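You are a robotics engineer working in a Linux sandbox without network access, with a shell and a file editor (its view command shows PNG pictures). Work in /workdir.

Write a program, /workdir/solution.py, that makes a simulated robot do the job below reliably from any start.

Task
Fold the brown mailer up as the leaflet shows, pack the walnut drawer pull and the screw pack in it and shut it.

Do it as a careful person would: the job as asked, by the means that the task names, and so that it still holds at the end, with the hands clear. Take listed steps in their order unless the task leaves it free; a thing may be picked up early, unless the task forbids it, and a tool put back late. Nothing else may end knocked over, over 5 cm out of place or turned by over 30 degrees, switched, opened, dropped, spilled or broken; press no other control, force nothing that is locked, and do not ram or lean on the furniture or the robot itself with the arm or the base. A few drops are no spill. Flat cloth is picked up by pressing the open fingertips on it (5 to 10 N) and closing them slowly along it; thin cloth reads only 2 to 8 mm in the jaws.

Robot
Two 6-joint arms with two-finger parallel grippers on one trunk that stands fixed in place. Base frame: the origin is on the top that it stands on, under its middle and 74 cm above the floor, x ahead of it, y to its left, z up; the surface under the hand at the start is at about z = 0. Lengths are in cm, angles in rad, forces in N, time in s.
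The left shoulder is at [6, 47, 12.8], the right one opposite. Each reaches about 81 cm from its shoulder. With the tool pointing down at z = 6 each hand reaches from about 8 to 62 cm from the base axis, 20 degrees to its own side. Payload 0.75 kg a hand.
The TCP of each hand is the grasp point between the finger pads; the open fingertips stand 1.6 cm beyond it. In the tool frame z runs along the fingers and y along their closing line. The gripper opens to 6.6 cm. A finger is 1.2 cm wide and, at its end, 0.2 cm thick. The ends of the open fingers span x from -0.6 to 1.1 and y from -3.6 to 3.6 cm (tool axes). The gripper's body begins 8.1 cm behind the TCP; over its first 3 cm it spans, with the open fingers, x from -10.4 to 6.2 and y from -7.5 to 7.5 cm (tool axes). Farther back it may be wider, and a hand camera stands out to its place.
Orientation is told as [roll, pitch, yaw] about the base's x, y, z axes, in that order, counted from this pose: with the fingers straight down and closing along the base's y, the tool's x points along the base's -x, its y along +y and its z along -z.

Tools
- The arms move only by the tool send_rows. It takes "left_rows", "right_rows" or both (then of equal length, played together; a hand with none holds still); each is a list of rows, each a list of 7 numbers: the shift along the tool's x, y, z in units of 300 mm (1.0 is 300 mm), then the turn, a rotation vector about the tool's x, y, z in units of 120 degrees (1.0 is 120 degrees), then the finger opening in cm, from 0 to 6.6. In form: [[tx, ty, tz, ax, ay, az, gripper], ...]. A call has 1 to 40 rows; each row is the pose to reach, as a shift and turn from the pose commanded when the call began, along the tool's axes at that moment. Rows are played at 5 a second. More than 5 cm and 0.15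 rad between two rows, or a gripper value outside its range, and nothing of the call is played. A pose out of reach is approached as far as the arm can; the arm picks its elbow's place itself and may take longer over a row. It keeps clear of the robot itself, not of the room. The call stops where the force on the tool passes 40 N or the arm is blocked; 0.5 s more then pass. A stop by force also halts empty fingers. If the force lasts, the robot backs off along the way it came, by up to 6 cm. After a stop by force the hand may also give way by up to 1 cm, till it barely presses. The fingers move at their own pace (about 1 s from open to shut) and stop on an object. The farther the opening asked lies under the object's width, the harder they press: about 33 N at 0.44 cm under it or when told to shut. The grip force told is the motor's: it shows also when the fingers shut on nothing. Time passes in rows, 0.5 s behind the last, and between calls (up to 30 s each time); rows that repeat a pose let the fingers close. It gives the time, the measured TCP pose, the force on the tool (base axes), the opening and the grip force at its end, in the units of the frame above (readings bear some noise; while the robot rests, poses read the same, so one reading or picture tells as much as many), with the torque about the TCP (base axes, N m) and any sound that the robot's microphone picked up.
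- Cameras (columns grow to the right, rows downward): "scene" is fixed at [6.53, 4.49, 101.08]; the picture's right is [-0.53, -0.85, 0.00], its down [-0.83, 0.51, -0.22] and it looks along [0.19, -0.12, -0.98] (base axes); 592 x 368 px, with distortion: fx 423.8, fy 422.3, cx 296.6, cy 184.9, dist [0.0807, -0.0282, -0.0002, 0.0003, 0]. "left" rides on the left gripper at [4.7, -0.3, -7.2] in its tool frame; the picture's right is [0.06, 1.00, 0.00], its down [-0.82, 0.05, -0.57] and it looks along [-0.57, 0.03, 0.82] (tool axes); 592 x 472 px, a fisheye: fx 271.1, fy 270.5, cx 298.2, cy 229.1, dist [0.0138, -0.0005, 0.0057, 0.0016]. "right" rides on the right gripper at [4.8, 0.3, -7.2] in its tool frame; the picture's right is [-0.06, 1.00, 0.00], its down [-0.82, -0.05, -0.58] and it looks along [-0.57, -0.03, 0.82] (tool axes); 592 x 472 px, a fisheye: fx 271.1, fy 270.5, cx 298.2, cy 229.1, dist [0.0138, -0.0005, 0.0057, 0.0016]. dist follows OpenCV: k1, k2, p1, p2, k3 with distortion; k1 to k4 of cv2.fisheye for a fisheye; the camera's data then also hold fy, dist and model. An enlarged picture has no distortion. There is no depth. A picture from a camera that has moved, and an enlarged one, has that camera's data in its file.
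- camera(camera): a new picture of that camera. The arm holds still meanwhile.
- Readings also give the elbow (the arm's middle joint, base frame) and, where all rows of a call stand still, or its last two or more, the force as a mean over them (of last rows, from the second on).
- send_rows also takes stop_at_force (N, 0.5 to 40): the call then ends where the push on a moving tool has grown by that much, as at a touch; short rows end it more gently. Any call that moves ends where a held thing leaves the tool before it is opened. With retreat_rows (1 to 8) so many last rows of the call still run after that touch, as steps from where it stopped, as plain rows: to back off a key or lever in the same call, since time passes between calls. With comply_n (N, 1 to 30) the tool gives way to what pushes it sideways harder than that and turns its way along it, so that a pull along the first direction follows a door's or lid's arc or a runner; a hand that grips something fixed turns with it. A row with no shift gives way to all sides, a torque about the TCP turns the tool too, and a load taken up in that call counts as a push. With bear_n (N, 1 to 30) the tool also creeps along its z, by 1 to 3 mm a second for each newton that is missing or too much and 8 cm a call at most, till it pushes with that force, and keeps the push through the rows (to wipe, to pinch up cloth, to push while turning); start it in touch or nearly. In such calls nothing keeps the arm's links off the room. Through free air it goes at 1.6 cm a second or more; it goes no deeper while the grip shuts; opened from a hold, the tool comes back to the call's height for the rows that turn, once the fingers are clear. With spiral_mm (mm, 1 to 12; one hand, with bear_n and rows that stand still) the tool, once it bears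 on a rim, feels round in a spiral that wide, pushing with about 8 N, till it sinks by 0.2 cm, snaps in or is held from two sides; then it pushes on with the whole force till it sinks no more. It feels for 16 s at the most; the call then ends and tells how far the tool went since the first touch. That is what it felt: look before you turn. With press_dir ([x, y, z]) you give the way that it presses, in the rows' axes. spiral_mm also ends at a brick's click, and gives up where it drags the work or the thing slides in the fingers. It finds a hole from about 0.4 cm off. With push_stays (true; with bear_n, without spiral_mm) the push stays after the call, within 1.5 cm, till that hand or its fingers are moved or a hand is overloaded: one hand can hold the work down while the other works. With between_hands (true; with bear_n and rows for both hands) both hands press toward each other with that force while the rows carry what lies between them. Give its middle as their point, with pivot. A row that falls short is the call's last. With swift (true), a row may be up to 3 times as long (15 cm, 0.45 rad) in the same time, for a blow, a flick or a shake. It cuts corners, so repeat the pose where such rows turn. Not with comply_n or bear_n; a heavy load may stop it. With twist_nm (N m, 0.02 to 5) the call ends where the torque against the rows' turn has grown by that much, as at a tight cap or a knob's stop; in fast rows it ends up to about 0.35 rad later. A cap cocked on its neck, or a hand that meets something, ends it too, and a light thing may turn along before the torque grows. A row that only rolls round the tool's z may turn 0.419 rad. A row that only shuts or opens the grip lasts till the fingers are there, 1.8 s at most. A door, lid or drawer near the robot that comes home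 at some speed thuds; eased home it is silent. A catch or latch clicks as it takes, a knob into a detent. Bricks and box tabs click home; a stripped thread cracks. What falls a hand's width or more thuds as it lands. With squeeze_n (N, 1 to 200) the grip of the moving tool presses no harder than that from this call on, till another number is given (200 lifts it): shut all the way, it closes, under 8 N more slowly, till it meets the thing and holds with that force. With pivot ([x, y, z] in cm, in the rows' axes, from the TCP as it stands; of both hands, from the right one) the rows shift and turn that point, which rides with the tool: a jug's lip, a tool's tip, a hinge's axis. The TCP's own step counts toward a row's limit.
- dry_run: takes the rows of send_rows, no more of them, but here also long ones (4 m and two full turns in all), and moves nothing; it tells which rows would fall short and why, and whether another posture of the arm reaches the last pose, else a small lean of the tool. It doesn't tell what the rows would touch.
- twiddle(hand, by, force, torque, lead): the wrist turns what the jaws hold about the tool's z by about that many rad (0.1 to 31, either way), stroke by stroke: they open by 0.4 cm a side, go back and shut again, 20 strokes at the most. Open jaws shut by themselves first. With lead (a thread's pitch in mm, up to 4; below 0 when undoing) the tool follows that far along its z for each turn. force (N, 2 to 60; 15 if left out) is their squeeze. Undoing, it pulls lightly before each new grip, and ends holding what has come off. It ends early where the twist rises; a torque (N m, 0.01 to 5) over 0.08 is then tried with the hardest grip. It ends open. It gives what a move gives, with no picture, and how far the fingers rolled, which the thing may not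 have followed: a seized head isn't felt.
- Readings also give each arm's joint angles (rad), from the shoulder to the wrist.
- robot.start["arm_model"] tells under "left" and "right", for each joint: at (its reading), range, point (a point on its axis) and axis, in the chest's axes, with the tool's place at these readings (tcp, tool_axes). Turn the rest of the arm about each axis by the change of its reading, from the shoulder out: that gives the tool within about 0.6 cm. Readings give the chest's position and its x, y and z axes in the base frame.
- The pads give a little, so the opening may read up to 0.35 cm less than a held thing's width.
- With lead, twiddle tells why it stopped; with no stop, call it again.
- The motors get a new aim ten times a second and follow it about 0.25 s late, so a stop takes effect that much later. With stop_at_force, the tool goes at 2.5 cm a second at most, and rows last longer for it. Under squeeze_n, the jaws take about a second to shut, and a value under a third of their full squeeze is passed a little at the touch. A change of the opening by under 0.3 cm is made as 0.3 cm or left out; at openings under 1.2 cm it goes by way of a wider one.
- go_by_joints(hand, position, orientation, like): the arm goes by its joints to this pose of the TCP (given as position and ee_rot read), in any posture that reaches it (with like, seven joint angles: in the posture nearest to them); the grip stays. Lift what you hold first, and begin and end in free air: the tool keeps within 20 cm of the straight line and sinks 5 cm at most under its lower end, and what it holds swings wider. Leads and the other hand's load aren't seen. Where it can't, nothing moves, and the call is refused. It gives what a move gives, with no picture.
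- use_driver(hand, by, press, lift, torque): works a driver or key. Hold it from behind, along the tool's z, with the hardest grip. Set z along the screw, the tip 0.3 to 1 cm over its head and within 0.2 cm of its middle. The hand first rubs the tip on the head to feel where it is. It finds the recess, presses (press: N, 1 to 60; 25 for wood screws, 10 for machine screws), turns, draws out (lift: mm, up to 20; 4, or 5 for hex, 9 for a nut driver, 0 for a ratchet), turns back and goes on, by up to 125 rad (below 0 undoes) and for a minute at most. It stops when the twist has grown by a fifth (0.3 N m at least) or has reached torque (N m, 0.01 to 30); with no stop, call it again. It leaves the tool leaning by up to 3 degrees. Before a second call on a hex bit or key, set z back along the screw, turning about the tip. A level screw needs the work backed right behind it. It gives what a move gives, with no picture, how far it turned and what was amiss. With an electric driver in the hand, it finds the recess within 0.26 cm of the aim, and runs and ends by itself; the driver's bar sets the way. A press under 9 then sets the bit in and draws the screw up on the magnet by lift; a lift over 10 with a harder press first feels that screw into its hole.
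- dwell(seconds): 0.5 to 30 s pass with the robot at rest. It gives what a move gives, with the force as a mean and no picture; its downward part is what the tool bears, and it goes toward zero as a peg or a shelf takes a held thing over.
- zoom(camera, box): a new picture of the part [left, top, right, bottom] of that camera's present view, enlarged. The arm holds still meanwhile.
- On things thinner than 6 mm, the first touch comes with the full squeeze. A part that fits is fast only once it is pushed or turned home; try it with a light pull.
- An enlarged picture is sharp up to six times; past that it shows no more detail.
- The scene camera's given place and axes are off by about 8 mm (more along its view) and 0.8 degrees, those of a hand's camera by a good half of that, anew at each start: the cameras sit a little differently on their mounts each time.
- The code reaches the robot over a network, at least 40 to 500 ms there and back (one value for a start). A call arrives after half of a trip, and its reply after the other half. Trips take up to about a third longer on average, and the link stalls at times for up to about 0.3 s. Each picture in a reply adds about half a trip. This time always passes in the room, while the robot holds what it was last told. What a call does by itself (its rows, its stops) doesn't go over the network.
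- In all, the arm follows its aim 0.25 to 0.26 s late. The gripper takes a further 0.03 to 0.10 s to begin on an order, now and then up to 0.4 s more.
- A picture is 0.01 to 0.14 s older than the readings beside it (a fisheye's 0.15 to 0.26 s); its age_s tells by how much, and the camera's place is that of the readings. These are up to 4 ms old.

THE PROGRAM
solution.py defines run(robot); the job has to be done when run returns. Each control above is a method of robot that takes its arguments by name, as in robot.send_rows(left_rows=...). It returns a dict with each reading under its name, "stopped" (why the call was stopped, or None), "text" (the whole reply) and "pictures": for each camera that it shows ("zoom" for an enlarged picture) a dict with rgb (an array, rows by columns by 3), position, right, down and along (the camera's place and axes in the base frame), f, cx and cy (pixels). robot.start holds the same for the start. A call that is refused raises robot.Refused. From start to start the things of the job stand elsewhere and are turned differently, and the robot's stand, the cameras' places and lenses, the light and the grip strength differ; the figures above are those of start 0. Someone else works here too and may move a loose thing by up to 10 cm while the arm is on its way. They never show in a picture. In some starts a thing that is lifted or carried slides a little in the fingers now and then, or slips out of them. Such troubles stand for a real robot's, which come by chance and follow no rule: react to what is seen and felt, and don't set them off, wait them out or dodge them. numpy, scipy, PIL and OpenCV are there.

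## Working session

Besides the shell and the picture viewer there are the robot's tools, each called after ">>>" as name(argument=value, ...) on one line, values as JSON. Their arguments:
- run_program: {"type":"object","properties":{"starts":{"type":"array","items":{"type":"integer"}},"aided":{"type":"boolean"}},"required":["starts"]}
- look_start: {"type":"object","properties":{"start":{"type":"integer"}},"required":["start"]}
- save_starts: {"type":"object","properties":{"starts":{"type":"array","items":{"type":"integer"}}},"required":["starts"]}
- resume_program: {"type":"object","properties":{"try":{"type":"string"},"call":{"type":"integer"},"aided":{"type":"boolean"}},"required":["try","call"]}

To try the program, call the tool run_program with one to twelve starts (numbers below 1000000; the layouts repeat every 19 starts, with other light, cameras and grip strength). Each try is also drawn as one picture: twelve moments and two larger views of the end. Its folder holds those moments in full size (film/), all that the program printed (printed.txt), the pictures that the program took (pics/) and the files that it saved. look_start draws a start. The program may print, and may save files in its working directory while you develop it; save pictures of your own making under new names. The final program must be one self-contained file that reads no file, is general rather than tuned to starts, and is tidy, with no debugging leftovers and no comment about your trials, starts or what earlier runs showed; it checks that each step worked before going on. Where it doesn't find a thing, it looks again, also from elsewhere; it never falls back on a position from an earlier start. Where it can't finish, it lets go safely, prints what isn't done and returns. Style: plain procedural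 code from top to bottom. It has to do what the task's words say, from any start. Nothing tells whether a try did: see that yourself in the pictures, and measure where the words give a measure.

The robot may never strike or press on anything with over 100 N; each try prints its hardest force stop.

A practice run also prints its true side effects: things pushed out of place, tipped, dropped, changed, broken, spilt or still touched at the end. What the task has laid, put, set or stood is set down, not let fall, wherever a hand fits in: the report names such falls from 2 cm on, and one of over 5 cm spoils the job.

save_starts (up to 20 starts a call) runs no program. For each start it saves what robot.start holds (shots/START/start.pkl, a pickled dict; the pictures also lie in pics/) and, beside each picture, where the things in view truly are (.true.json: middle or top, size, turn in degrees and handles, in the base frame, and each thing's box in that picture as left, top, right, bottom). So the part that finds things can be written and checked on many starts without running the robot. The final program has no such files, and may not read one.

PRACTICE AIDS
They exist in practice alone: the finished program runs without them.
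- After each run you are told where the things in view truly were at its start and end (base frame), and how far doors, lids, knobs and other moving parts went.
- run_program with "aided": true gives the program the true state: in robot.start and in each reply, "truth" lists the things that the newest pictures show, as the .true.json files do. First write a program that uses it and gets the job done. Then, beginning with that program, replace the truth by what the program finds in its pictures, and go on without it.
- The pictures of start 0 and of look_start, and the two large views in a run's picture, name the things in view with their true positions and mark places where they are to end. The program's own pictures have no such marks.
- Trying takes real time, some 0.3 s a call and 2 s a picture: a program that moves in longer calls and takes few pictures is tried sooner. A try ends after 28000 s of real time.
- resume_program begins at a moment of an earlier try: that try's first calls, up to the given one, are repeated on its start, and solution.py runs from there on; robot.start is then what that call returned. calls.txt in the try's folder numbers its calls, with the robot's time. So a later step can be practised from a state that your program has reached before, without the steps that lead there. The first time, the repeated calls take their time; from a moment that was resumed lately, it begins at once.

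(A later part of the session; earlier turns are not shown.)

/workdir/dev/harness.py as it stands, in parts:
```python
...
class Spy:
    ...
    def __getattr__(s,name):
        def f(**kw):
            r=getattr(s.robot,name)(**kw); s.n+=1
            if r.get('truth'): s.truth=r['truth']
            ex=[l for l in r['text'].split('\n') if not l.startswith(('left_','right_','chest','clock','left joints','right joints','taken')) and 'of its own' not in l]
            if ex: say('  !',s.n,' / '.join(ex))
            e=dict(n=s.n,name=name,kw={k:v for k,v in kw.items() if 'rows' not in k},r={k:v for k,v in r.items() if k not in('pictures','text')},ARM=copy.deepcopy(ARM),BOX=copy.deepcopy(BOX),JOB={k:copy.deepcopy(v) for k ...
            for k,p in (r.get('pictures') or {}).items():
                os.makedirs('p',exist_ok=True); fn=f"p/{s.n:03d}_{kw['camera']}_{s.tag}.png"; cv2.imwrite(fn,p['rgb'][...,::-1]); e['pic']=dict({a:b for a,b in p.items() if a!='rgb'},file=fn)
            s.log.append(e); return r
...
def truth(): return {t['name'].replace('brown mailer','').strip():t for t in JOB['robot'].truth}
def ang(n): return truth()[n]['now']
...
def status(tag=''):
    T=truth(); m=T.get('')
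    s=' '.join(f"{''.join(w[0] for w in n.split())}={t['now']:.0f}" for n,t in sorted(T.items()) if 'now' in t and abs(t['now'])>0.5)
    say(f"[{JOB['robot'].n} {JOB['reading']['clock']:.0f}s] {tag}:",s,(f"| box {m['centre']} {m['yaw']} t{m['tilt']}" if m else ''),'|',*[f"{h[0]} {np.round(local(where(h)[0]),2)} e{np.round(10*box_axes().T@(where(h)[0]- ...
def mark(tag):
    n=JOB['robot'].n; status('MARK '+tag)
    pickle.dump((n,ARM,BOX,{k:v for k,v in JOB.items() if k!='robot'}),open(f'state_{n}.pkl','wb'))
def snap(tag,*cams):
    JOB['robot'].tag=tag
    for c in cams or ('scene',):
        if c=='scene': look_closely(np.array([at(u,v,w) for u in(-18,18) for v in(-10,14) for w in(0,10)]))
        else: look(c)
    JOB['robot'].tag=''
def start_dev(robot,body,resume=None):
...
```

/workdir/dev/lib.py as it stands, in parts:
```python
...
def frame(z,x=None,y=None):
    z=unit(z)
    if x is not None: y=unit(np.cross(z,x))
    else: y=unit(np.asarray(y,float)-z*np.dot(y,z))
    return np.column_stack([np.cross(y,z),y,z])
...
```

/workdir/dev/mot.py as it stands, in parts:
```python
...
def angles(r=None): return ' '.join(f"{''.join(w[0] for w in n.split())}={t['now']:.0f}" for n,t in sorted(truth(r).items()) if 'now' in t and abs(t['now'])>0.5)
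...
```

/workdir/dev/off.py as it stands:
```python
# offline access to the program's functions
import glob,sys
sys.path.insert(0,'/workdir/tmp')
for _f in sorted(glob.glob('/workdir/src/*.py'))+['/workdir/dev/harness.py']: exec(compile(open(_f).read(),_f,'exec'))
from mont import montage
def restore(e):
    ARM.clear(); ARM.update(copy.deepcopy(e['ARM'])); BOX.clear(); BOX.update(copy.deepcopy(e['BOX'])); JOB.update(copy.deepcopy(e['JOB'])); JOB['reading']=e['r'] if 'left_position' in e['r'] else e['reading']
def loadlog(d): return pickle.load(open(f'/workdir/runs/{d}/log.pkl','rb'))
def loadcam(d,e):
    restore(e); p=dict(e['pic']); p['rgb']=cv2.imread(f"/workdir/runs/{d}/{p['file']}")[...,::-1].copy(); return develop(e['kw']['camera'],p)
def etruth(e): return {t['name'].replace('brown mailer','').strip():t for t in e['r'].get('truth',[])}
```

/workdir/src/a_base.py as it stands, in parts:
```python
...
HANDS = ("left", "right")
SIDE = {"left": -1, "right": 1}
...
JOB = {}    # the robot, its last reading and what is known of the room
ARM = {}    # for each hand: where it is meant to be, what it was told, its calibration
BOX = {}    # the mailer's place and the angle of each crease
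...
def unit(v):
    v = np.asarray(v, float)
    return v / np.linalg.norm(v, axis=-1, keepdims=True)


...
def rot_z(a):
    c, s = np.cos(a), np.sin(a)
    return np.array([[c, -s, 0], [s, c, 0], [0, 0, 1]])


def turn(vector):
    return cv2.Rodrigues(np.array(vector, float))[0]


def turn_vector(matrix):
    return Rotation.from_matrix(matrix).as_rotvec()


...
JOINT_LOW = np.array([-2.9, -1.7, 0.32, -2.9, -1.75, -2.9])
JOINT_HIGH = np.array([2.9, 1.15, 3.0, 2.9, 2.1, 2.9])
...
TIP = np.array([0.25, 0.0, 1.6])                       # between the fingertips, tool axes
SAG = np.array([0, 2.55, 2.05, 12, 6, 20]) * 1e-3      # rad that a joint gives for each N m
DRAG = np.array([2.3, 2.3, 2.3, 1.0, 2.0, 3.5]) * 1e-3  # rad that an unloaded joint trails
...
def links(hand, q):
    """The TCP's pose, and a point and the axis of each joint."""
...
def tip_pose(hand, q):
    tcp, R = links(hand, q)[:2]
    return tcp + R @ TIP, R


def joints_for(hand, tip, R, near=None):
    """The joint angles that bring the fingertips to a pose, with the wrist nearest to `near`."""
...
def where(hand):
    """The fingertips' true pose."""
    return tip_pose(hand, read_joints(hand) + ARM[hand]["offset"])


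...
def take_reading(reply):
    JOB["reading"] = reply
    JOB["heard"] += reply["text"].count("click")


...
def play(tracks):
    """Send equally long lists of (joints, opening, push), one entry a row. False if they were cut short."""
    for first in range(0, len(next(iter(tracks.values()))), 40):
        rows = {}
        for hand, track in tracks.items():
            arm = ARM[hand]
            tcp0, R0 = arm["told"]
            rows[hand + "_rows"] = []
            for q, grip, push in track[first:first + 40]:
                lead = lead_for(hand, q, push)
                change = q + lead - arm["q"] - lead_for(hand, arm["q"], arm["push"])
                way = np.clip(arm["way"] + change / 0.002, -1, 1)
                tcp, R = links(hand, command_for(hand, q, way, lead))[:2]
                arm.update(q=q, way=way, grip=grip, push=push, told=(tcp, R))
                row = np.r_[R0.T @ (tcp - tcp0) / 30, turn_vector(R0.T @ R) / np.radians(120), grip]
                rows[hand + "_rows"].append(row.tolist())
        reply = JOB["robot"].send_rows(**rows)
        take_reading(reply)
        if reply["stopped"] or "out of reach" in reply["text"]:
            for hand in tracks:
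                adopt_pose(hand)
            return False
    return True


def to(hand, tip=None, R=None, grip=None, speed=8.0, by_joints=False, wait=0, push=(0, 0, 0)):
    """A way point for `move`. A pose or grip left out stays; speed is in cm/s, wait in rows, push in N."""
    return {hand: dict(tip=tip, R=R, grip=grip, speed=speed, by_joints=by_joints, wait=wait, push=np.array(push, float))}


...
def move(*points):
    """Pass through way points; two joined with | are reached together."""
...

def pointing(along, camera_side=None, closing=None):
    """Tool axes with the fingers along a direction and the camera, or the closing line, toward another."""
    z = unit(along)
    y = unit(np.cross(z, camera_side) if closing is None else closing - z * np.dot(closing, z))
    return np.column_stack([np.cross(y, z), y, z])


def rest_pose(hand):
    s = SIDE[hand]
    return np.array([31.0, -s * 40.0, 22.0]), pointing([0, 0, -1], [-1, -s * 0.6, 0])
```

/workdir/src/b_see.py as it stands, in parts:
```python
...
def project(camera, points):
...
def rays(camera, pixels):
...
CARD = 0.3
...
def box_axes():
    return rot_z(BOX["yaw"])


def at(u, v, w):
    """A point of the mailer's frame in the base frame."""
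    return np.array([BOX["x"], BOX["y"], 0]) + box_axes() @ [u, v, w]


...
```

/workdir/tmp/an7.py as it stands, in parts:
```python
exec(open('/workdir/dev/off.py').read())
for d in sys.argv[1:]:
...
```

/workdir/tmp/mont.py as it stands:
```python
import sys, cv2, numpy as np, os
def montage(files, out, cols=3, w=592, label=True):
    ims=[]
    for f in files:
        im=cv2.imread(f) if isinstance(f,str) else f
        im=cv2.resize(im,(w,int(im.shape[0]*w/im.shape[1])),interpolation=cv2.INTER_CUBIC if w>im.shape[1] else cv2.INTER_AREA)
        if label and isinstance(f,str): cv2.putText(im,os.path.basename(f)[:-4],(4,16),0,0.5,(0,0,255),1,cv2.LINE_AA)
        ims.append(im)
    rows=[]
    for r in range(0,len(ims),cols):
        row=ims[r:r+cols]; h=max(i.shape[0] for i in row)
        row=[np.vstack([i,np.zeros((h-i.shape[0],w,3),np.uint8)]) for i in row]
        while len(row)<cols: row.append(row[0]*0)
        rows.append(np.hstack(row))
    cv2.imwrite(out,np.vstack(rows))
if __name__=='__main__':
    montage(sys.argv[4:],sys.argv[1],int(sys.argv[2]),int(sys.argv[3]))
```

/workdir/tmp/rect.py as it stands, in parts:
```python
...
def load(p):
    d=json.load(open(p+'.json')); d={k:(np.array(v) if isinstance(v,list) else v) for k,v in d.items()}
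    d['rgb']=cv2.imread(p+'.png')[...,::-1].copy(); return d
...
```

```bash
cd /workdir && sed -i "s/'left joints','right joints','taken'))/'left joints','right joints','taken','stops so far'))/; s/={t\['now'\]:.0f}\"/={t['now']:.{0 if abs(t['now'])>9.9 else 1}f}\"/; s/abs(t\['now'\])>0.5/abs(t['now'])>0.25/" dev/harness.py && cat > dev/e.py <<'EOF'
def way(u,v,w): return box_axes()@np.array([u,v,w],float)
def body(robot):
    for h in HANDS: ARM[h]['push']=np.zeros(3)
    L,Rr='left','right'
    Rh=pointing(way(0.7,0,-1),way(-1,0,0))
    e=np.radians(35); Rs=pointing(way(-np.cos(e),0,-np.sin(e)),way(0,-1,0)); g=6.6
    sg=-np.sign(Rs[2,1]); o=-Rs[:,1]*sg*(g/2+0.1)
    v=2.6
    P=lambda hu,r,a: at(hu+r*np.cos(np.radians(a)),v,0.15+r*np.sin(np.radians(a)))+o
    move(to(L,at(-4,0,3),Rh,0,speed=15,by_joints=True)|to(Rr,at(22.3,v,3)+o,Rs,g,speed=15,by_joints=True),to(L,at(-4,0,0.5),speed=4),to(L,push=(0,0,-18)))
    move(to(Rr,at(21.0,v,0.12)+o,speed=4),to(Rr,at(20.0,v,0.12)+o,speed=2,push=way(-3,0,0))); status('in')
    move(to(Rr,at(19.9,v,0.6)+o,speed=3,push=way(-3,0,0)),to(Rr,at(19.6,v,1.5)+o,speed=3,push=way(-3,0,0))); status('up1')
    move(to(Rr,at(19.3,v,2.5)+o,speed=3,push=way(-3,0,0))); status('up2')
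    move(to(Rr,at(18.8,v,3.5)+o,speed=3,push=way(-3,0,0))); status('up3')
    snap('lift',Rr)
    move(to(Rr,at(21.5,v,2)+o)); status('rest')
    move(to(Rr,at(21,v,0.12)+o,speed=4),to(Rr,at(19.9,v,0.12)+o,speed=2)); status('under')
    move(to(Rr,at(19,v,1.2)+o,speed=3)); status('up')
    move(to(Rr,at(16,v,1.5)+o,speed=3)); status('up')
    move(to(Rr,P(9.32,4.6,20),speed=3)); status('outer')
    snap('outer',Rr); mark('outer')
    for a0,a1 in ((20,30),(30,60),(60,90),(90,120),(120,140)):
        move(*[to(Rr,P(9.32,4.6,a-4),speed=4) for a in range(a0,a1+1,10)]); status(f'{a1}')
        snap(f'{a1}',Rr)
        if ang('right outer wall')<10: break
        move(*[to(Rr,P(9.32,4.6,a),speed=6) for a in range(a1-10,max(a1-70,0),-10)]); status(f'back')
    robot.dwell(seconds=5); snap('end'); status('later')
def run(robot): start_dev(robot,body,'/workdir/runs/006_start7/state_20.pkl')
EOF
./mk dev/e.py
```

```text
(no output)
```

>>> resume_program(try="006_start7", call=20, aided=true)

```text
start 7: the program ran to its end; ended at 67 s after 29 calls; force stops 0; side effects: order box is still touched; order box right side is still touched; picture: runs/012_start7/film.png
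truly, at the start (base frame, cm): brown mailer middle [22.4, 2.1, 0.2], turned -79.0 degrees; walnut drawer pull middle [21.8, -26.9, 1.3], turned -45.0 degrees; brown mailer inside top [22.8, 2.2, 0.3], turned -79.0 degrees; screw pack middle [35.0, -23.5, 1.1], turned -108.0 degrees; brown mailer lid middle [37.6, 4.9, 0.2], turned to -0.0 degrees (shut 90.0, open 0.0); brown mailer back wall middle [30.1, 3.5, 0.2], turned to -0.0 degrees (shut 90.0, open 0.0); brown mailer right lid wing middle [39.5, -5.0, 0.2], turned to 0.0 degrees (shut 90.0, open 0.0); brown mailer right back ear middle [32.0, -7.5, 0.2], turned to 0.0 degrees (shut 90.0, open 0.0); brown mailer tuck flap middle [44.7, 6.3, 0.2], turned to -0.0 degrees (shut 90.0, open 0.0); brown mailer left lid wing middle [35.8, 14.9, 0.2], turned to 0.0 degrees (shut 90.0, open 0.0); brown mailer left back ear middle [27.9, 14.5, 0.2], turned to 0.0 degrees (shut 90.0, open 0.0); brown mailer right outer wall middle [24.6, -9.7, 0.2], turned to -0.0 degrees (shut 90.0, open 0.0); brown mailer right wall top middle [25.2, -12.7, 0.2], turned to -0.0 degrees (shut 90.0, open 0.0); brown mailer left outer wall middle [20.2, 13.9, 0.2], turned to -0.0 degrees (shut 90.0, open 0.0); brown mailer right inner wall middle [25.7, -15.5, 0.2], turned to 0.0 degrees (shut 90.0, open 0.0); mailer leaflet middle [61.2, 6.6, 13.3], turned -93.0 degrees
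truly, at the end (base frame, cm): brown mailer middle [22.4, 2.2, 0.2], turned -79.0 degrees; walnut drawer pull middle [21.8, -26.9, 1.3], turned -45.0 degrees; brown mailer inside top [22.8, 2.3, 0.3], turned -79.0 degrees; screw pack middle [35.0, -23.5, 1.1], turned -108.0 degrees; brown mailer right inner wall middle [24.5, -8.4, 8.6], turned to -1.1 degrees (shut 90.0, open 0.0); brown mailer right wall top middle [24.4, -7.9, 5.7], turned to -0.2 degrees (shut 90.0, open 0.0); brown mailer right outer wall middle [24.3, -7.4, 2.8], turned to 80.4 degrees (shut 90.0, open 0.0); brown mailer left outer wall middle [20.1, 14.0, 0.2], turned to 0.1 degrees (shut 90.0, open 0.0); brown mailer back wall middle [30.1, 3.7, 0.2], turned to 0.0 degrees (shut 90.0, open 0.0); brown mailer front wall middle [14.8, 0.7, 0.2], turned to 0.0 degrees (shut 90.0, open 0.0); brown mailer right back ear middle [32.1, -7.3, 0.2], turned to 0.0 degrees (shut 90.0, open 0.0); brown mailer left back ear middle [27.8, 14.7, 0.2], turned to 0.0 degrees (shut 90.0, open 0.0); brown mailer left wall top middle [19.5, 16.9, 0.2], turned to -0.0 degrees (shut 90.0, open 0.0); brown mailer left front ear middle [12.8, 11.7, 0.2], turned to 0.0 degrees (shut 90.0, open 0.0); brown mailer left inner wall middle [19.0, 19.7, 0.2], turned to -0.0 degrees (shut 90.0, open 0.0); brown mailer right front ear middle [17.1, -10.3, 0.2], turned to 0.0 degrees (shut 90.0, open 0.0)
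truly, parts that move: brown mailer lid turns from 90 (shut) to 0 (open) degrees: -0 at the start, -0 to -0 on the way, -0 at the end; brown mailer back wall turns from 90 (shut) to 0 (open) degrees: -0 at the start, -0 to -0 on the way, 0 at the end; brown mailer right lid wing turns from 90 (shut) to 0 (open) degrees: 0 at the start, 0 to 0 on the way, 0 at the end; brown mailer right back ear turns from 90 (shut) to 0 (open) degrees: 0 at the start, 0 to 0 on the way, 0 at the end; brown mailer tuck flap turns from 90 (shut) to 0 (open) degrees: -0 at the start, -0 to -0 on the way, -0 at the end; brown mailer left lid wing turns from 90 (shut) to 0 (open) degrees: 0 at the start, 0 to 0 on the way, 0 at the end; brown mailer left back ear turns from 90 (shut) to 0 (open) degrees: 0 at the start, 0 to 0 on the way, 0 at the end; brown mailer right outer wall turns from 90 (shut) to 0 (open) degrees: -0 at the start, -0.1 to 134.8 on the way, 80.4 at the end
```

```bash
cd /workdir && ./see
```

```text
runs/012_start7
[22 31s] in:  | box [22.4, 2.1, 0.2] -79.0 t0 | l [-4.07  0.01  0.55] e[-1  0  1] g0.00 r [18.48  2.55  2.86] e[4 0 0] g6.60
[23 32s] up1: riw=5.2 rwt=4.6 | box [22.4, 2.1, 0.2] -79.0 t0 | l [-4.06  0.06  0.64] e[-1  1  1] g0.00 r [18.35  2.61  3.77] e[ 7  0 -5] g6.60
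[24 33s] up2: riw=13 rwt=11 | box [22.5, 2.1, 0.2] -79.0 t0 | l [-4.06  0.06  0.64] e[-1  1  1] g0.00 r [17.94  2.7   5.06] e[ 6  1 -2] g6.60
[25 34s] up3: riw=29 rwt=14 | box [22.5, 2.2, 0.2] -79.0 t0 | l [-4.06  0.06  0.64] e[-1  1  1] g0.00 r [17.04  2.68  6.48] e[2 1 2] g6.60
[27 35s] rest: riw=10 | box [22.5, 2.2, 0.2] -79.0 t0 | l [-4.13  0.04  0.58] e[-1  0  1] g0.00 r [19.59  2.71  4.89] e[0 1 1] g6.60
[28 37s] under: riw=10 | box [22.5, 2.2, 0.2] -79.0 t0 | l [-4.13  0.04  0.58] e[-1  0  1] g0.00 r [18.21  2.67  2.88] e[3 1 0] g6.60
[29 38s] up: riw=12 row=3.7 rwt=1.7 | box [22.5, 2.2, 0.2] -79.0 t0 | l [-4.13  0.04  0.58] e[-1  0  1] g0.00 r [17.12  2.55  3.94] e[1 0 0] g6.60
[30 40s] up: riw=15 row=9.4 rwt=3.7 | box [22.5, 2.2, 0.2] -79.0 t0 | l [-4.13  0.04  0.58] e[-1  0  1] g0.00 r [14.3   2.65  4.13] e[ 2  1 -2] g6.60
[31 41s] outer: riw=12 row=21 rwt=2.9 | box [22.5, 2.2, 0.2] -79.0 t0 | l [-4.13  0.04  0.58] e[-1  0  1] g0.00 r [12.13  2.75  4.28] e[ 4  1 -2] g6.60
[32 41s] MARK outer: riw=12 row=21 rwt=2.9 | box [22.5, 2.2, 0.2] -79.0 t0 | l [-4.13  0.04  0.58] e[-1  0  1] g0.00 r [12.13  2.75  4.28] e[ 4  1 -2] g6.60
[33 42s] 30: riw=12 row=27 rwt=2.5 | box [22.5, 2.2, 0.2] -79.0 t0 | l [-4.13  0.04  0.58] e[-1  0  1] g0.00 r [11.77  2.69  4.73] e[ 3  1 -2] g6.60
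[35 44s] back: riw=12 row=16 rwt=1.7 | box [22.5, 2.2, 0.2] -79.0 t0 | l [-4.13  0.04  0.58] e[-1  0  1] g0.00 r [11.98  2.7   3.7 ] e[1 1 0] g6.60
[36 46s] 60: riw=12 row=53 rwt=1.4 | box [22.5, 2.2, 0.2] -79.0 t0 | l [-4.13  0.04  0.58] e[-1  0  1] g0.00 r [10.19  2.58  6.49] e[ 2  0 -3] g6.60
[38 48s] back: riw=12 row=24 rwt=1.3 | box [22.5, 2.2, 0.2] -79.0 t0 | l [-4.13  0.04  0.58] e[-1  0  1] g0.00 r [11.79  2.57  3.78] e[-1  0  0] g6.60
[39 50s] 90: riw=12 row=82 rwt=1.2 | box [22.5, 2.2, 0.2] -79.0 t0 | l [-4.13  0.04  0.58] e[-1  0  1] g0.00 r [8.06 2.69 7.28] e[ 4  1 -2] g6.60
[41 52s] back: riw=12 row=38 rwt=1.1 | box [22.5, 2.2, 0.2] -79.0 t0 | l [-4.13  0.04  0.58] e[-1  0  1] g0.00 r [11.31  2.59  5.34] e[0 0 1] g6.60
[42 55s] 120: riw=12 row=116 rwt=1.1 | box [22.5, 2.2, 0.2] -79.0 t0 | l [-4.13  0.04  0.58] e[-1  0  1] g0.00 r [5.39 2.64 7.04] e[0 0 0] g6.60
[44 57s] back: riw=12 row=62 rwt=1.1 | box [22.5, 2.2, 0.2] -79.0 t0 | l [-4.13  0.04  0.58] e[-1  0  1] g0.00 r [9.65 2.6  6.95] e[0 0 0] g6.60
[45 60s] 140: riw=-9.9 row=135 rwt=-7.0 | box [22.5, 2.2, 0.2] -79.0 t0 | l [-4.13  0.04  0.58] e[-1  0  1] g0.00 r [4.32 2.74 6.07] e[ 3  1 -1] g6.60
[47 62s] back: riw=-1.1 row=82 rwt=-0.3 | box [22.5, 2.2, 0.2] -79.0 t0 | l [-4.13  0.04  0.58] e[-1  0  1] g0.00 r [8.12 2.67 7.51] e[0 1 0] g6.60
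[49 62s] later: riw=-1.1 row=80 | box [22.4, 2.2, 0.2] -79.0 t0 | l [-4.13  0.04  0.58] e[-1  0  1] g0.00 r [8.12 2.67 7.51] e[0 1 0] g6.60
```

```bash
cd /workdir && head -5 runs/012_start7/calls.txt; sed -n 18,36p runs/012_start7/calls.txt | cut -c1-150
```

```text
1 5.6 s send_rows
2 6.4 s go_by_joints
3 7.3 s go_by_joints
4 7.3 s camera
5 7.8 s zoom
18 23.7 s send_rows
19 23.8 s camera
20 23.9 s camera
21 28.8 s send_rows
22 30.8 s send_rows
23 32.0 s send_rows
24 33.0 s send_rows
25 33.9 s send_rows
26 34.0 s camera
27 35.1 s send_rows
28 36.9 s send_rows
29 38.0 s send_rows
30 39.8 s send_rows
31 41.2 s send_rows
32 41.3 s camera
33 42.5 s send_rows
34 42.6 s camera
35 43.7 s send_rows
36 45.9 s send_rows
```

View /workdir/tmp/a.png

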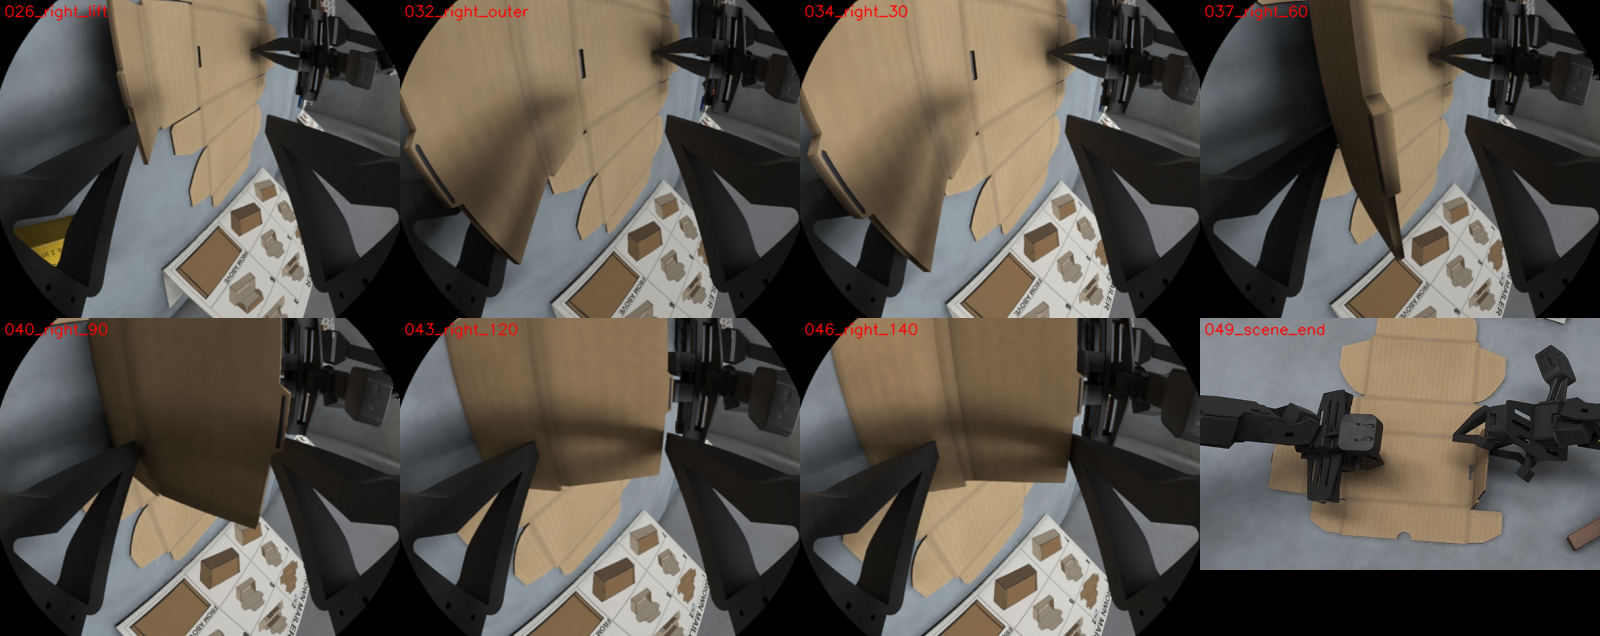

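```bash
cd /workdir && cat > dev/e.py <<'EOF'
def way(u,v,w): return box_axes()@np.array([u,v,w],float)
def body(robot):
    L,Rr='left','right'
    Rs=tip_pose(Rr,ARM[Rr]['q'])[1]; g=6.6
    sg=-np.sign(Rs[2,1]); o=-Rs[:,1]*sg*(g/2+0.1)
    v=2.6
    P=lambda hu,r,a: at(hu+r*np.cos(np.radians(a)),v,0.15+r*np.sin(np.radians(a)))+o
    cur=[20]
    def go(a1,tag):
        n=int(abs(a1-cur[0])/10)+1
        move(*[to(Rr,P(9.32,4.6,a),speed=6) for a in np.linspace(cur[0],a1,n+1)[1:]]); cur[0]=a1; status(f'{tag} {a1}')
    go(86,'fold'); go(15,'back')
    go(86,'fold'); go(15,'back')
    go(86,'fold'); take_reading(robot.dwell(seconds=10)); go(15,'back10')
    go(86,'fold'); take_reading(robot.dwell(seconds=30)); go(15,'back30')
    take_reading(robot.dwell(seconds=10)); status('later')
    go(116,'fold'); go(30,'back')
    move(to(L,at(-4,0,2))); move(to(L,at(-8,0,2),pointing(way(1,0,-1),way(-1,0,0))),to(L,at(-8,0,0.5),speed=4),to(L,push=(0,0,-18)))
    go(140,'fold'); go(40,'back')
    go(160,'fold'); snap('160',Rr,'scene'); go(40,'back')
    take_reading(robot.dwell(seconds=10)); status('later')
    mark('set')
def run(robot): start_dev(robot,body,'/workdir/runs/012_start7/state_32.pkl')
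EOF
./mk dev/e.py
```

```text
(no output)
```

>>> resume_program(try="012_start7", call=32, aided=true)

```text
start 7: the program ran to its end; ended at 116 s after 14 calls; force stops 0; side effects: order box is still touched; picture: runs/013_start7/film.png
truly, at the start (base frame, cm): brown mailer middle [22.4, 2.1, 0.2], turned -79.0 degrees; walnut drawer pull middle [21.8, -26.9, 1.3], turned -45.0 degrees; brown mailer inside top [22.8, 2.2, 0.3], turned -79.0 degrees; screw pack middle [35.0, -23.5, 1.1], turned -108.0 degrees; brown mailer lid middle [37.6, 4.9, 0.2], turned to -0.0 degrees (shut 90.0, open 0.0); brown mailer back wall middle [30.1, 3.5, 0.2], turned to -0.0 degrees (shut 90.0, open 0.0); brown mailer right lid wing middle [39.5, -5.0, 0.2], turned to 0.0 degrees (shut 90.0, open 0.0); brown mailer right back ear middle [32.0, -7.5, 0.2], turned to 0.0 degrees (shut 90.0, open 0.0); brown mailer tuck flap middle [44.7, 6.3, 0.2], turned to -0.0 degrees (shut 90.0, open 0.0); brown mailer left lid wing middle [35.8, 14.9, 0.2], turned to 0.0 degrees (shut 90.0, open 0.0); brown mailer left back ear middle [27.9, 14.5, 0.2], turned to 0.0 degrees (shut 90.0, open 0.0); brown mailer right outer wall middle [24.6, -9.7, 0.2], turned to -0.0 degrees (shut 90.0, open 0.0); brown mailer right wall top middle [25.2, -12.7, 0.2], turned to -0.0 degrees (shut 90.0, open 0.0); brown mailer left outer wall middle [20.2, 13.9, 0.2], turned to -0.0 degrees (shut 90.0, open 0.0); brown mailer right inner wall middle [25.7, -15.5, 0.2], turned to 0.0 degrees (shut 90.0, open 0.0); mailer leaflet middle [61.2, 6.6, 13.3], turned -93.0 degrees
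truly, at the end (base frame, cm): brown mailer middle [22.4, 2.2, 0.2], turned -79.0 degrees; walnut drawer pull middle [21.8, -26.9, 1.3], turned -45.0 degrees; brown mailer inside top [22.8, 2.3, 0.3], turned -79.0 degrees; screw pack middle [35.0, -23.5, 1.1], turned -108.0 degrees; brown mailer right inner wall middle [25.1, -11.2, 7.4], turned to 11.6 degrees (shut 90.0, open 0.0); brown mailer right wall top middle [24.9, -10.1, 4.8], turned to 1.2 degrees (shut 90.0, open 0.0); brown mailer right outer wall middle [24.6, -8.4, 2.3], turned to 55.0 degrees (shut 90.0, open 0.0); brown mailer left outer wall middle [20.1, 14.0, 0.2], turned to 0.1 degrees (shut 90.0, open 0.0); brown mailer right back ear middle [32.1, -7.3, 0.2], turned to 0.0 degrees (shut 90.0, open 0.0); brown mailer back wall middle [30.1, 3.7, 0.2], turned to 0.0 degrees (shut 90.0, open 0.0); brown mailer front wall middle [14.8, 0.7, 0.2], turned to 0.0 degrees (shut 90.0, open 0.0); brown mailer left back ear middle [27.8, 14.7, 0.2], turned to 0.0 degrees (shut 90.0, open 0.0); brown mailer left wall top middle [19.5, 16.9, 0.2], turned to -0.0 degrees (shut 90.0, open 0.0); brown mailer left front ear middle [12.7, 11.7, 0.2], turned to 0.0 degrees (shut 90.0, open 0.0); brown mailer right front ear middle [17.1, -10.3, 0.2], turned to 0.0 degrees (shut 90.0, open 0.0); brown mailer left inner wall middle [19.0, 19.8, 0.2], turned to -0.0 degrees (shut 90.0, open 0.0)
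truly, parts that move: brown mailer lid turns from 90 (shut) to 0 (open) degrees: -0 at the start, -0 to -0 on the way, -0 at the end; brown mailer back wall turns from 90 (shut) to 0 (open) degrees: -0 at the start, -0 to -0 on the way, 0 at the end; brown mailer right lid wing turns from 90 (shut) to 0 (open) degrees: 0 at the start, 0 to 0 on the way, 0 at the end; brown mailer right back ear turns from 90 (shut) to 0 (open) degrees: 0 at the start, 0 to 0 on the way, 0 at the end; brown mailer tuck flap turns from 90 (shut) to 0 (open) degrees: -0 at the start, -0 to -0 on the way, -0 at the end; brown mailer left lid wing turns from 90 (shut) to 0 (open) degrees: 0 at the start, 0 to 0 on the way, 0 at the end; brown mailer left back ear turns from 90 (shut) to 0 (open) degrees: 0 at the start, 0 to 0 on the way, 0 at the end; brown mailer right outer wall turns from 90 (shut) to 0 (open) degrees: -0 at the start, -0.1 to 114 on the way, 55 at the end
```

```bash
cd /workdir && ./see
```

```text
runs/013_start7
[33 44s] fold 86: riw=12 row=84 rwt=1.3 | box [22.5, 2.2, 0.2] -79.0 t0 | l [-4.13  0.04  0.58] e[-1  0  1] g0.00 r [7.94 2.73 7.28] e[ 3  1 -2] g6.60
[34 46s] back 15: riw=12 row=39 rwt=1.3 | box [22.5, 2.2, 0.2] -79.0 t0 | l [-4.13  0.04  0.58] e[-1  0  1] g0.00 r [11.75  2.62  4.2 ] e[-1  0  1] g6.60
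[35 48s] fold 86: riw=12 row=84 rwt=1.2 | box [22.5, 2.2, 0.2] -79.0 t0 | l [-4.13  0.04  0.58] e[-1  0  1] g0.00 r [7.93 2.73 7.43] e[ 2  1 -1] g6.60
[36 50s] back 15: riw=12 row=41 rwt=1.2 | box [22.5, 2.2, 0.2] -79.0 t0 | l [-4.13  0.04  0.58] e[-1  0  1] g0.00 r [11.77  2.59  4.24] e[0 0 1] g6.60
[37 52s] fold 86: riw=12 row=84 rwt=1.2 | box [22.5, 2.2, 0.2] -79.0 t0 | l [-4.13  0.04  0.58] e[-1  0  1] g0.00 r [7.91 2.66 7.44] e[ 2  1 -1] g6.60
[39 65s] back10 15: riw=12 row=48 rwt=1.2 | box [22.5, 2.2, 0.2] -79.0 t0 | l [-4.13  0.04  0.58] e[-1  0  1] g0.00 r [11.8   2.56  4.21] e[0 0 1] g6.60
[40 67s] fold 86: riw=12 row=84 rwt=1.2 | box [22.5, 2.2, 0.2] -79.0 t0 | l [-4.12  0.04  0.62] e[-1  0  1] g0.00 r [7.89 2.68 7.47] e[ 2  1 -1] g6.60
[42 100s] back30 15: riw=12 row=49 rwt=1.1 | box [22.4, 2.2, 0.2] -79.0 t0 | l [-4.15  0.03  0.59] e[-2  0  1] g0.00 r [11.79  2.63  4.24] e[0 0 1] g6.60
[43 111s] later: riw=12 row=49 rwt=1.1 | box [22.4, 2.2, 0.2] -79.0 t0 | l [-4.15  0.03  0.59] e[-2  0  1] g0.00 r [11.84  2.48  4.07] e[ 0 -1 -1] g6.60
[44 113s] fold 116: riw=12 row=114 rwt=1.1 | box [22.4, 2.2, 0.2] -79.0 t0 | l [-4.15  0.03  0.59] e[-2  0  1] g0.00 r [5.53 2.73 7.09] e[2 1 0] g6.60
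[45 116s] back 30: riw=12 row=55 rwt=1.2 | box [22.4, 2.2, 0.2] -79.0 t0 | l [-4.15  0.03  0.59] e[-2  0  1] g0.00 r [11.31  2.65  5.33] e[0 0 1] g6.60
Traceback (most recent call last):
  File "solution.py", line 550, in start_dev
    body(spy)
    ~~~~^^^^^
  File "solution.py", line 572, in body
    move(to(L,at(-4,0,2))); move(to(L,at(-8,0,2),pointing(way(1,0,-1),way(-1,0,0))),to(L,at(-8,0,0.5),speed=4),to(L,push=(0,0,-18)))
    ~~~~^^^^^^^^^^^^^^^^^^
  File "solution.py", line 237, in move
    return play({h: track[1:] for h, track in tracks.items()})
  File "solution.py", line 187, in play
    reply = JOB["robot"].send_rows(**rows)
  File "solution.py", line 518, in f
    r=getattr(s.robot,name)(**kw); s.n+=1
Refused: row 1 steps farther than a row can; nothing moved
```

```bash
cd /workdir && python3 - <<'EOF'
import re
s=open('src/a_base.py').read()
old=s[s.index('def to(hand'):s.index('def pointing(')]
new='''def to(hand, tip=None, R=None, grip=None, finger=0, speed=8.0, by_joints=False, wait=0, push=(0, 0, 0)):
    """A way point for `move`. A pose or grip left out stays; speed is in cm/s, wait in rows, push in N.

    With finger = 1 or -1, `tip` is the place for the fingertip on that side of the tool's y.
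    """
    return {hand: dict(tip=tip, R=R, grip=grip, finger=finger, speed=speed, by_joints=by_joints, wait=wait,
                       push=np.array(push, float))}


def leg(hand, state, goal):
    """The joints on the way to one way point, the opening there, and the rows that it needs."""
    q0, grip0, push0 = state
    p0, R0 = tip_pose(hand, q0)
    grip = grip0 if goal["grip"] is None else float(np.clip(goal["grip"], 0, OPEN))
    R1 = R0 if goal["R"] is None else goal["R"]
    p1 = p0 if goal["tip"] is None else goal["tip"] - goal["finger"] * grip / 2 * R1[:, 1]
    if goal["by_joints"]:
        qs = np.linspace(q0, joints_for(hand, p1, R1), 13)
    else:
        spin, qs = turn_vector(R1 @ R0.T), [q0]
        for t in np.linspace(0, 1, 13)[1:]:
            qs.append(joints_for(hand, p0 + t * (p1 - p0), turn(t * spin) @ R0, qs[-1]))
        qs = np.array(qs)
    poses = [tip_pose(hand, q) for q in qs]
    shift = max(np.linalg.norm(b[0] - a[0]) for a, b in zip(poses, poses[1:]))
    swing = max(np.linalg.norm(b[1] - a[1]) / np.sqrt(2) for a, b in zip(poses, poses[1:]))
    rows = 12 * max(5 * shift / goal["speed"], swing / 0.11, np.abs(np.diff(qs, axis=0)).max() / 0.2)
    rows = max(rows, abs(grip - grip0) / 1.3, 12 * swing / 0.11 + np.linalg.norm(goal["push"] - push0) / 8, 1)
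    return qs, grip, int(np.ceil(rows - 1e-6))


def move(*points):
    """Pass through way points; two joined with | are reached together."""
    hands = [h for h in HANDS if any(h in point for point in points)]
    tracks = {h: [(ARM[h]["q"], ARM[h]["grip"], ARM[h]["push"])] for h in hands}
    for point in points:
        legs = {h: leg(h, tracks[h][-1], goal) for h, goal in point.items()}
        n = max(rows for _, _, rows in legs.values())
        shares = np.minimum(np.arange(1, n + max(goal["wait"] for goal in point.values()) + 1) / n, 1)
        for h in hands:
            state = _, grip0, push0 = tracks[h][-1]
            for t in shares:
                if h in point:
                    q = np.array([np.interp(12 * t, np.arange(13), j) for j in legs[h][0].T])
                    state = q, (1 - t) * grip0 + t * legs[h][1], (1 - t) * push0 + t * point[h]["push"]
                tracks[h].append(state)
    return play({h: track[1:] for h, track in tracks.items()})


'''
s=s.replace(old,new)
s=s.replace("SAG = np.array","OPEN = 6.6\nSAG = np.array")
s=s.replace("/ np.radians(120), grip]","/ np.radians(120), round(grip, 3)]")
open('src/a_base.py','w').write(s)
EOF
python3 - <<'EOF'
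import json,numpy as np
for k in range(19):
    T={t['name']:t for c in('left','right','scene') for t in json.load(open(f'/workdir/shots/{k}/pics/000_{c}.true.json'))['things']}
    m=T['brown mailer']; l=T.get('mailer leaflet'); p=T.get('walnut drawer pull'); s=T.get('screw pack')
    def cs(l):
        a=np.radians(l['yaw']); u=np.array([np.cos(a),np.sin(a)]); v=np.array([-u[1],u[0]])
        return [np.round(np.array(l['centre'][:2])+i*21*u-9.65*v,0).tolist() for i in(-1,1)]
    print(k,m['centre'][:2],m['yaw'],'| leaf',cs(l) if l else None,'| pull',p and (p['centre'][:2],p['yaw']),'| pack',s and (s['centre'][:2],s['yaw']),[n for n in T if not n.startswith(('brown','mailer','walnut','screw'))])
EOF
```

```text
0 [22.3, 5.4] -62.0 | leaf [[50.0, 30.0], [53.0, -12.0]] | pull ([18.9, -28.0], -86.0) | pack ([40.0, -21.4], 174.0) []
1 [25.0, -3.6] -59.0 | leaf None | pull ([21.8, -32.5], -1.0) | pack ([45.5, -14.9], -134.0) []
2 [16.6, 8.7] -100.0 | leaf [[55.0, 22.0], [55.0, -20.0]] | pull ([24.1, -24.7], 158.0) | pack ([24.8, -33.3], 63.0) []
3 [23.6, 1.2] 66.0 | leaf None | pull ([20.6, 32.7], 167.0) | pack ([26.6, 24.1], 159.0) []
4 [16.3, 5.6] -88.0 | leaf None | pull ([13.6, -30.7], 19.0) | pack ([27.6, -24.3], 20.0) []
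5 [18.2, 7.7] -105.0 | leaf [[43.0, 36.0], [44.0, -6.0]] | pull ([16.1, -28.4], -128.0) | pack ([27.0, -25.2], -168.0) []
6 [19.9, -1.8] -90.0 | leaf None | pull ([16.3, -34.6], -28.0) | pack ([28.7, -25.0], -129.0) []
7 [22.4, 2.1] -79.0 | leaf [[53.0, 28.0], [50.0, -14.0]] | pull ([21.8, -26.9], -45.0) | pack ([35.0, -23.5], -108.0) []
8 [26.9, -0.2] -51.0 | leaf None | pull ([39.9, -33.7], -151.0) | pack ([16.4, -33.7], -50.0) []
9 [16.2, -2.4] -113.0 | leaf None | pull ([24.9, -28.2], -40.0) | pack ([42.5, -19.7], 66.0) []
10 [16.7, 6.9] -123.0 | leaf [[55.0, 26.0], [48.0, -16.0]] | pull ([23.3, -21.9], -78.0) | pack ([39.7, -21.3], 174.0) []
11 [31.1, -0.8] -116.0 | leaf None | pull ([11.6, -23.5], -98.0) | pack ([42.6, -31.2], 95.0) []
12 [16.2, 4.5] -67.0 | leaf [[51.0, 21.0], [53.0, -21.0]] | pull ([20.3, -30.0], 114.0) | pack ([37.6, -24.2], 110.0) []
13 [15.7, -2.2] 79.0 | leaf None | pull ([34.1, 9.7], -40.0) | pack ([11.0, 22.1], 71.0) []
14 [16.7, 4.1] -116.0 | leaf None | pull ([14.0, -21.0], 13.0) | pack ([10.5, -32.1], -152.0) []
15 [17.6, 8.7] -105.0 | leaf [[53.0, 37.0], [45.0, -4.0]] | pull ([5.9, -17.9], 28.0) | pack ([23.3, -23.2], -115.0) []
16 [17.1, 0.6] -81.0 | leaf None | pull ([29.5, -25.9], 80.0) | pack ([37.2, -25.5], 67.0) []
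17 [14.0, -0.8] -98.0 | leaf None | pull ([19.1, -34.6], -156.0) | pack ([30.0, -23.7], 63.0) []
18 [16.6, 3.1] -125.0 | leaf None | pull ([31.0, -29.9], -11.0) | pack ([22.1, -22.1], 146.0) []
```

```bash
cd /workdir && cat > src/c_model.py <<'EOF'
# ---------------------------------------------------------------- the mailer's panels

UP = np.array([0.0, 0.0, 1.0])

# name: (the panel that it hangs on, the way out from its crease, the crease's distance, its outline when flat)
PANELS = {
    "floor": (None, (0, 0), 0, [(-9.32, -5.15), (9.32, -5.15), (9.32, 5.15), (-9.32, 5.15)]),
    "front wall": ("floor", (0, -1), 5.15, [(-9, -5.15), (-9, -10.42), (-1.1, -10.42), (-0.78, -9.64), (0, -9.32),
                                            (0.78, -9.64), (1.1, -10.42), (9, -10.42), (9, -5.15)]),
    "back wall": ("floor", (0, 1), 5.15, [(9, 5.15), (9, 10.45), (-9, 10.45), (-9, 5.15)]),
    "lid": ("back wall", (0, 1), 10.45, [(8.22, 10.45), (8.22, 20.41), (-8.22, 20.41), (-8.22, 10.45)]),
    "tuck flap": ("lid", (0, 1), 20.41, [(7.7, 20.41), (7.7, 23), (7.15, 24.42), (5.6, 25.1),
                                         (-5.6, 25.1), (-7.15, 24.42), (-7.7, 23), (-7.7, 20.41)])}
for side, s in SIDE.items():
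    for name, parent, crease, outline in (
            ("front ear", "front wall", 9.0, [(9, -10.22), (11.2, -10.07), (13.66, -8.63), (13.66, -5.88), (13.28, -5.49), (9, -5.49)]),
            ("back ear", "back wall", 9.0, [(9, 5.49), (13.28, 5.49), (13.66, 5.88), (13.66, 8.63), (11.2, 10.07), (9, 10.22)]),
            ("lid wing", "lid", 8.22, [(8.22, 10.75), (9.65, 11.23), (10.6, 12.03), (12.55, 14.95), (12.55, 18.2), (8.22, 19.78)]),
            ("outer wall", "floor", 9.32, [(9.32, -5.28), (14.63, -5.28), (14.63, 5.28), (9.32, 5.28)]),
            ("wall top", side + " outer wall", 14.63, [(14.63, -4.88), (15.31, -4.84), (15.31, 4.84), (14.63, 4.88)]),
            ("inner wall", side + " wall top", 15.31, [(15.31, -4.84), (20.3, -4.54), (20.3, 4.54), (15.31, 4.84)])):
        PANELS[f"{side} {name}"] = (parent, (s, 0), crease, [(s * u, v) for u, v in outline[::s]])


def way(u, v, w):
    """A direction of the mailer's frame in the base frame."""
    return box_axes() @ np.array([u, v, w], float)


def panel_frame(name, state):
    """The turn and shift that take points (u, v, height over the card's middle) of a flat panel to their place."""
    parent, (a, b), crease, _ = PANELS[name]
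    if parent is None:
        return rot_z(state["yaw"]), np.array([state["x"], state["y"], CARD / 2])
    R, shift = panel_frame(parent, state)
    fold, hinge = turn(np.radians(state.get(name, 0)) * np.array([b, -a, 0])), crease * np.array([a, b, 0])
    return R @ fold, shift + R @ (hinge - fold @ hinge)


def on(name, along, out, inside=0.0, angle=None):
    """The place on a panel that lies so far along and out from its crease, if the crease had that angle."""
    _, (a, b), crease, _ = PANELS[name]
    R, shift = panel_frame(name, BOX if angle is None else BOX | {name: angle})
    return shift + R @ [a * (crease + out) + abs(b) * along, b * (crease + out) + abs(a) * along, inside]


def reaching(hand, rise, swing=0.0, roll=0.0):
    """Tool axes for a hand that comes from its own side, `rise` degrees from above and `swing` degrees
    from the front. Without roll one finger is over the other and the camera is toward the lid."""
    s, rise, swing = SIDE[hand], np.radians(rise), np.radians(swing)
    along = way(-s * np.cos(rise) * np.cos(swing), np.cos(rise) * np.sin(swing), -np.sin(rise))
    return pointing(along, way(s * np.sin(swing), np.cos(swing), 0)) @ rot_z(s * np.radians(roll))


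def finger_toward(R, direction):
    return np.sign(R[:, 1] @ direction)


EOF
cat > dev/mock.py <<'EOF'
# kinematic stand-in for the robot: joint margins, clearances, drawings
exec(open('/workdir/dev/off.py').read())
from scipy.spatial import ConvexHull, cKDTree
def _box(x0,x1,y0,y1,z0,z1): return np.array([[x,y,z] for x in(x0,x1) for y in(y0,y1) for z in(z0,z1)],float)
def hand_parts(g):
    P=[]
    for f in(-1,1):
        P.append(np.array([[x,f*(g/2+y),z] for z,xs,ys in((1.6,(-.25,.75),(0,.22)),(-3,(-2.1,2.0),(.55,2.2)),(-5,(-3,2.5),(.8,2.5)),(-7.2,(-2,1.7),(.8,2.5))) for x in xs for y in ys]))
    return P+[_box(-2,1.7,-7.5,7.5,-10,-7.2),_box(1.7,6.2,-1.3,1.3,-9.5,-6.8),_box(-11,-3,-2.4,2.4,-14,-9.5),_box(-2.7,2.7,-3,3,-23,-10)]
def arm_parts(h,q,g):
    tcp,R,pts,ax=links(h,q); out=[p@R.T+tcp for p in hand_parts(g)]
    for a,b,y in((pts[2],pts[3],ax[4]),(pts[1],pts[2],ax[1])):
        x=unit(b-a); out.append(_box(-2,np.linalg.norm(b-a)+2,-3,3,-2.5,2.5)@np.array([x,y,np.cross(x,y)])+a)
    return out
def dense(p,step=0.8):
    H=ConvexHull(p); E={tuple(sorted((t[i],t[(i+1)%3]))) for t in H.simplices for i in range(3)}
    return np.concatenate([np.linspace(p[a],p[b],int(np.linalg.norm(p[a]-p[b])/step)+2) for a,b in E])
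def panel_poly(n,st):
    R,t=panel_frame(n,st); return np.c_[np.array(PANELS[n][3],float),np.zeros(len(PANELS[n][3]))]@R.T+t
_pp={}
def panel_pts(n,st):
    if n not in _pp:
        o=np.array(PANELS[n][3],np.float32); g=np.array([(u,v) for u in np.arange(o[:,0].min(),o[:,0].max(),.4) for v in np.arange(o[:,1].min(),o[:,1].max(),.4) if cv2.pointPolygonTest(o,(float(u),float(v)),False)>=0]+[p for a,b in zip(o,np.roll(o,1,0)) for p in np.linspace(a,b,int(np.linalg.norm(a-b)/.3)+2)])
        _pp[n]=np.c_[g,np.zeros(len(g))]
    R,t=panel_frame(n,st); return _pp[n]@R.T+t
PARTN=['fin-','fin+','rail','eye','d405','wrist','fore','upper']
def card_hits(h,q,g,st,margin=0.0):
    out=[]; P={n:panel_pts(n,st) for n in PANELS}
    for pn,p in zip(PARTN,arm_parts(h,q,g)):
        E=ConvexHull(p).equations
        for n in PANELS:
            d=(P[n]@E[:,:3].T+E[:,3]).max(1).min()-0.15
            if d<margin: out.append(f"{h[0]}.{pn}/{''.join(w[0] for w in n.split())}{d:.1f}")
    return out
def clear(st):
    o={}; D={}
    for h in HANDS:
        q,g=st[h]; P=arm_parts(h,q,g); D[h]=np.concatenate([dense(p,1.2) for p in P[:7]])
        o[h[0]+'q5']=abs(q[4]); o[h[0]+'lim']=min((q-JOINT_LOW).min(),(JOINT_HIGH-q).min())
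        o[h[0]+'tab']=min(p[:,2].min() for p in P[2:]); o[h[0]+'pole']=np.hypot(D[h][:,0],D[h][:,1]).min()-2.2
        o[h[0]+'leaf']=(44+0.6*np.minimum(D[h][:,2],26)-D[h][:,0]+np.maximum(D[h][:,2]-27,0)*3).min()
    o['hands']=cKDTree(D['left']).query(D['right'])[0].min(); return o
def draw(st,eye,size=(400,300),f=2600,mid=None):
    mid=at(0,0,6) if mid is None else mid; z=-unit(way(*eye)); x=unit(np.cross(z,UP+1e-3*way(0,1,0)))
    cam=dict(position=mid-300*z,axes=np.array([x,np.cross(z,x),z]),f=f,cx=size[0]/2,cy=size[1]/2)
    im=np.full((size[1],size[0],3),235,np.uint8); zb=np.full(im.shape[:2],1e9); X,Y=np.meshgrid(np.arange(size[0]),np.arange(size[1])); ray=rays(cam,np.stack([X,Y],-1))
    def face(p,n,col,edge=False):
        m=np.zeros(zb.shape,np.uint8); px=np.round(project(cam,p)*8).astype(np.int32); cv2.fillPoly(m,[px],1,shift=3)
        if edge: cv2.polylines(m,[px],True,2,shift=3)
        i=np.nonzero(m); dd=np.linalg.norm(p-cam['position'],axis=1); d=np.clip(((p[0]-cam['position'])@n)/(ray[i]@n+1e-9),dd.min()-.5,dd.max()); k=d<zb[i]; i=(i[0][k],i[1][k])
        zb[i]=d[k]; im[i]=np.array(col)*(0.55+0.45*abs(n@unit([.3,.5,.8])))*np.where(m[i]==2,.4,1)[:,None]
    for n in PANELS: face(panel_poly(n,st['box']),panel_frame(n,st['box'])[0][:,2],(110,170,220),True)
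    parts=[(p,(200,120,90) if h=='left' else (110,160,110)) for h in HANDS for p in arm_parts(h,*st[h])]+[(_box(-2,2,-2,2,0,12),(90,90,90))]
    for p,c in parts:
        H=ConvexHull(p)
        for t,e in zip(H.simplices,H.equations):
            if e[:3]@z<0.05: face(p[t],e[:3],c)
    return im
TR=[]; SHOTS=[]
def _state(): return dict({h:(ARM[h]['q'].copy(),ARM[h]['grip']) for h in HANDS},box=dict(BOX))
def _play(tracks):
    for k in range(len(next(iter(tracks.values())))):
        for h,t in tracks.items(): ARM[h].update(q=t[k][0],grip=t[k][1],push=t[k][2])
        TR.append(_state())
    return True
def _status(tag=''):
    C=[clear(s) for s in TR[::2]+[_state()]]; m={k:min(c[k] for c in C) for k in C[0]}
    lim=dict(q5=.35,lim=.15,tab=1,pole=5,leaf=3,ands=4)
    print(f"{tag}: {len(TR)/5:.1f}s",' '.join(f'{k}={v:.2f}' for k,v in m.items() if v<lim[k[1:]]),'|',*[x for h in HANDS for x in card_hits(h,*_state()[h],BOX,0.3)]); TR.clear()
def mock(x,y,yaw,**angles):
    G=globals(); G.update(play=_play,status=_status,mark=_status,say=print,where=lambda h:tip_pose(h,ARM[h]['q']),opening=lambda h:ARM[h]['grip'],snap=lambda tag,*c:SHOTS.append((tag,_state())),sync=lambda *a,**k:None,jump=lambda h,q:ARM[h].update(q=q),linger=lambda s:None)
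    for h in HANDS: ARM[h]=dict(offset=np.zeros(6),way=np.zeros(6),grip=6.6,push=np.zeros(3),q=joints_for(h,*rest_pose(h)),sure=True)
    BOX.clear(); BOX.update(x=x,y=y,yaw=np.radians(yaw),**{n:0 for n in PANELS}); BOX.update({k.replace('_',' '):v for k,v in angles.items()}); TR.clear(); SHOTS.clear(); JOB['heard']=0
def sheet(eyes=((0.3,-1,0.7),),cols=4,pick=None,**k):
    ims=[]
    for tag,st in SHOTS if pick is None else [SHOTS[i] for i in pick]:
        for e in eyes: ims.append(cv2.putText(draw(st,e,**k),tag,(3,14),0,.5,(0,0,200)))
    while len(ims)%cols: ims.append(ims[0]*0)
    cv2.imwrite('/workdir/tmp/a.png',np.vstack([np.hstack(ims[i:i+cols]) for i in range(0,len(ims),cols)]))
EOF
cat >> dev/harness.py <<'EOF'
def true_box(T=None):
    T=T or truth(); st={n:T[n]['now'] if n in T else BOX.get(n,0) for n in PANELS if n!='floor'}
    m=T.get('')
    if m:
        yaw=np.radians(m['yaw']); st.update(x=m['centre'][0],y=m['centre'][1],yaw=yaw)
    return st
def sync(tag='sync'):
    BOX.update(true_box()); BOX['x']+=JOB.get('dx',0); BOX['y']+=JOB.get('dy',0); status(tag)
def linger(s): take_reading(JOB['robot'].dwell(seconds=s))
EOF
python3 - <<'EOF'
import pickle
n,a,b,j=pickle.load(open('/workdir/runs/006_start7/state_20.pkl','rb')); print(b, b['yaw']*57.296, j.keys())
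EOF
```

```text
{'x': np.float64(22.745620913083886), 'y': np.float64(2.1845766499341117), 'yaw': np.float64(-1.3853975896656834)} -79.37774029748499 dict_keys(['reading', 'heard', 'scene_error', 'scene', 'first_views'])
```

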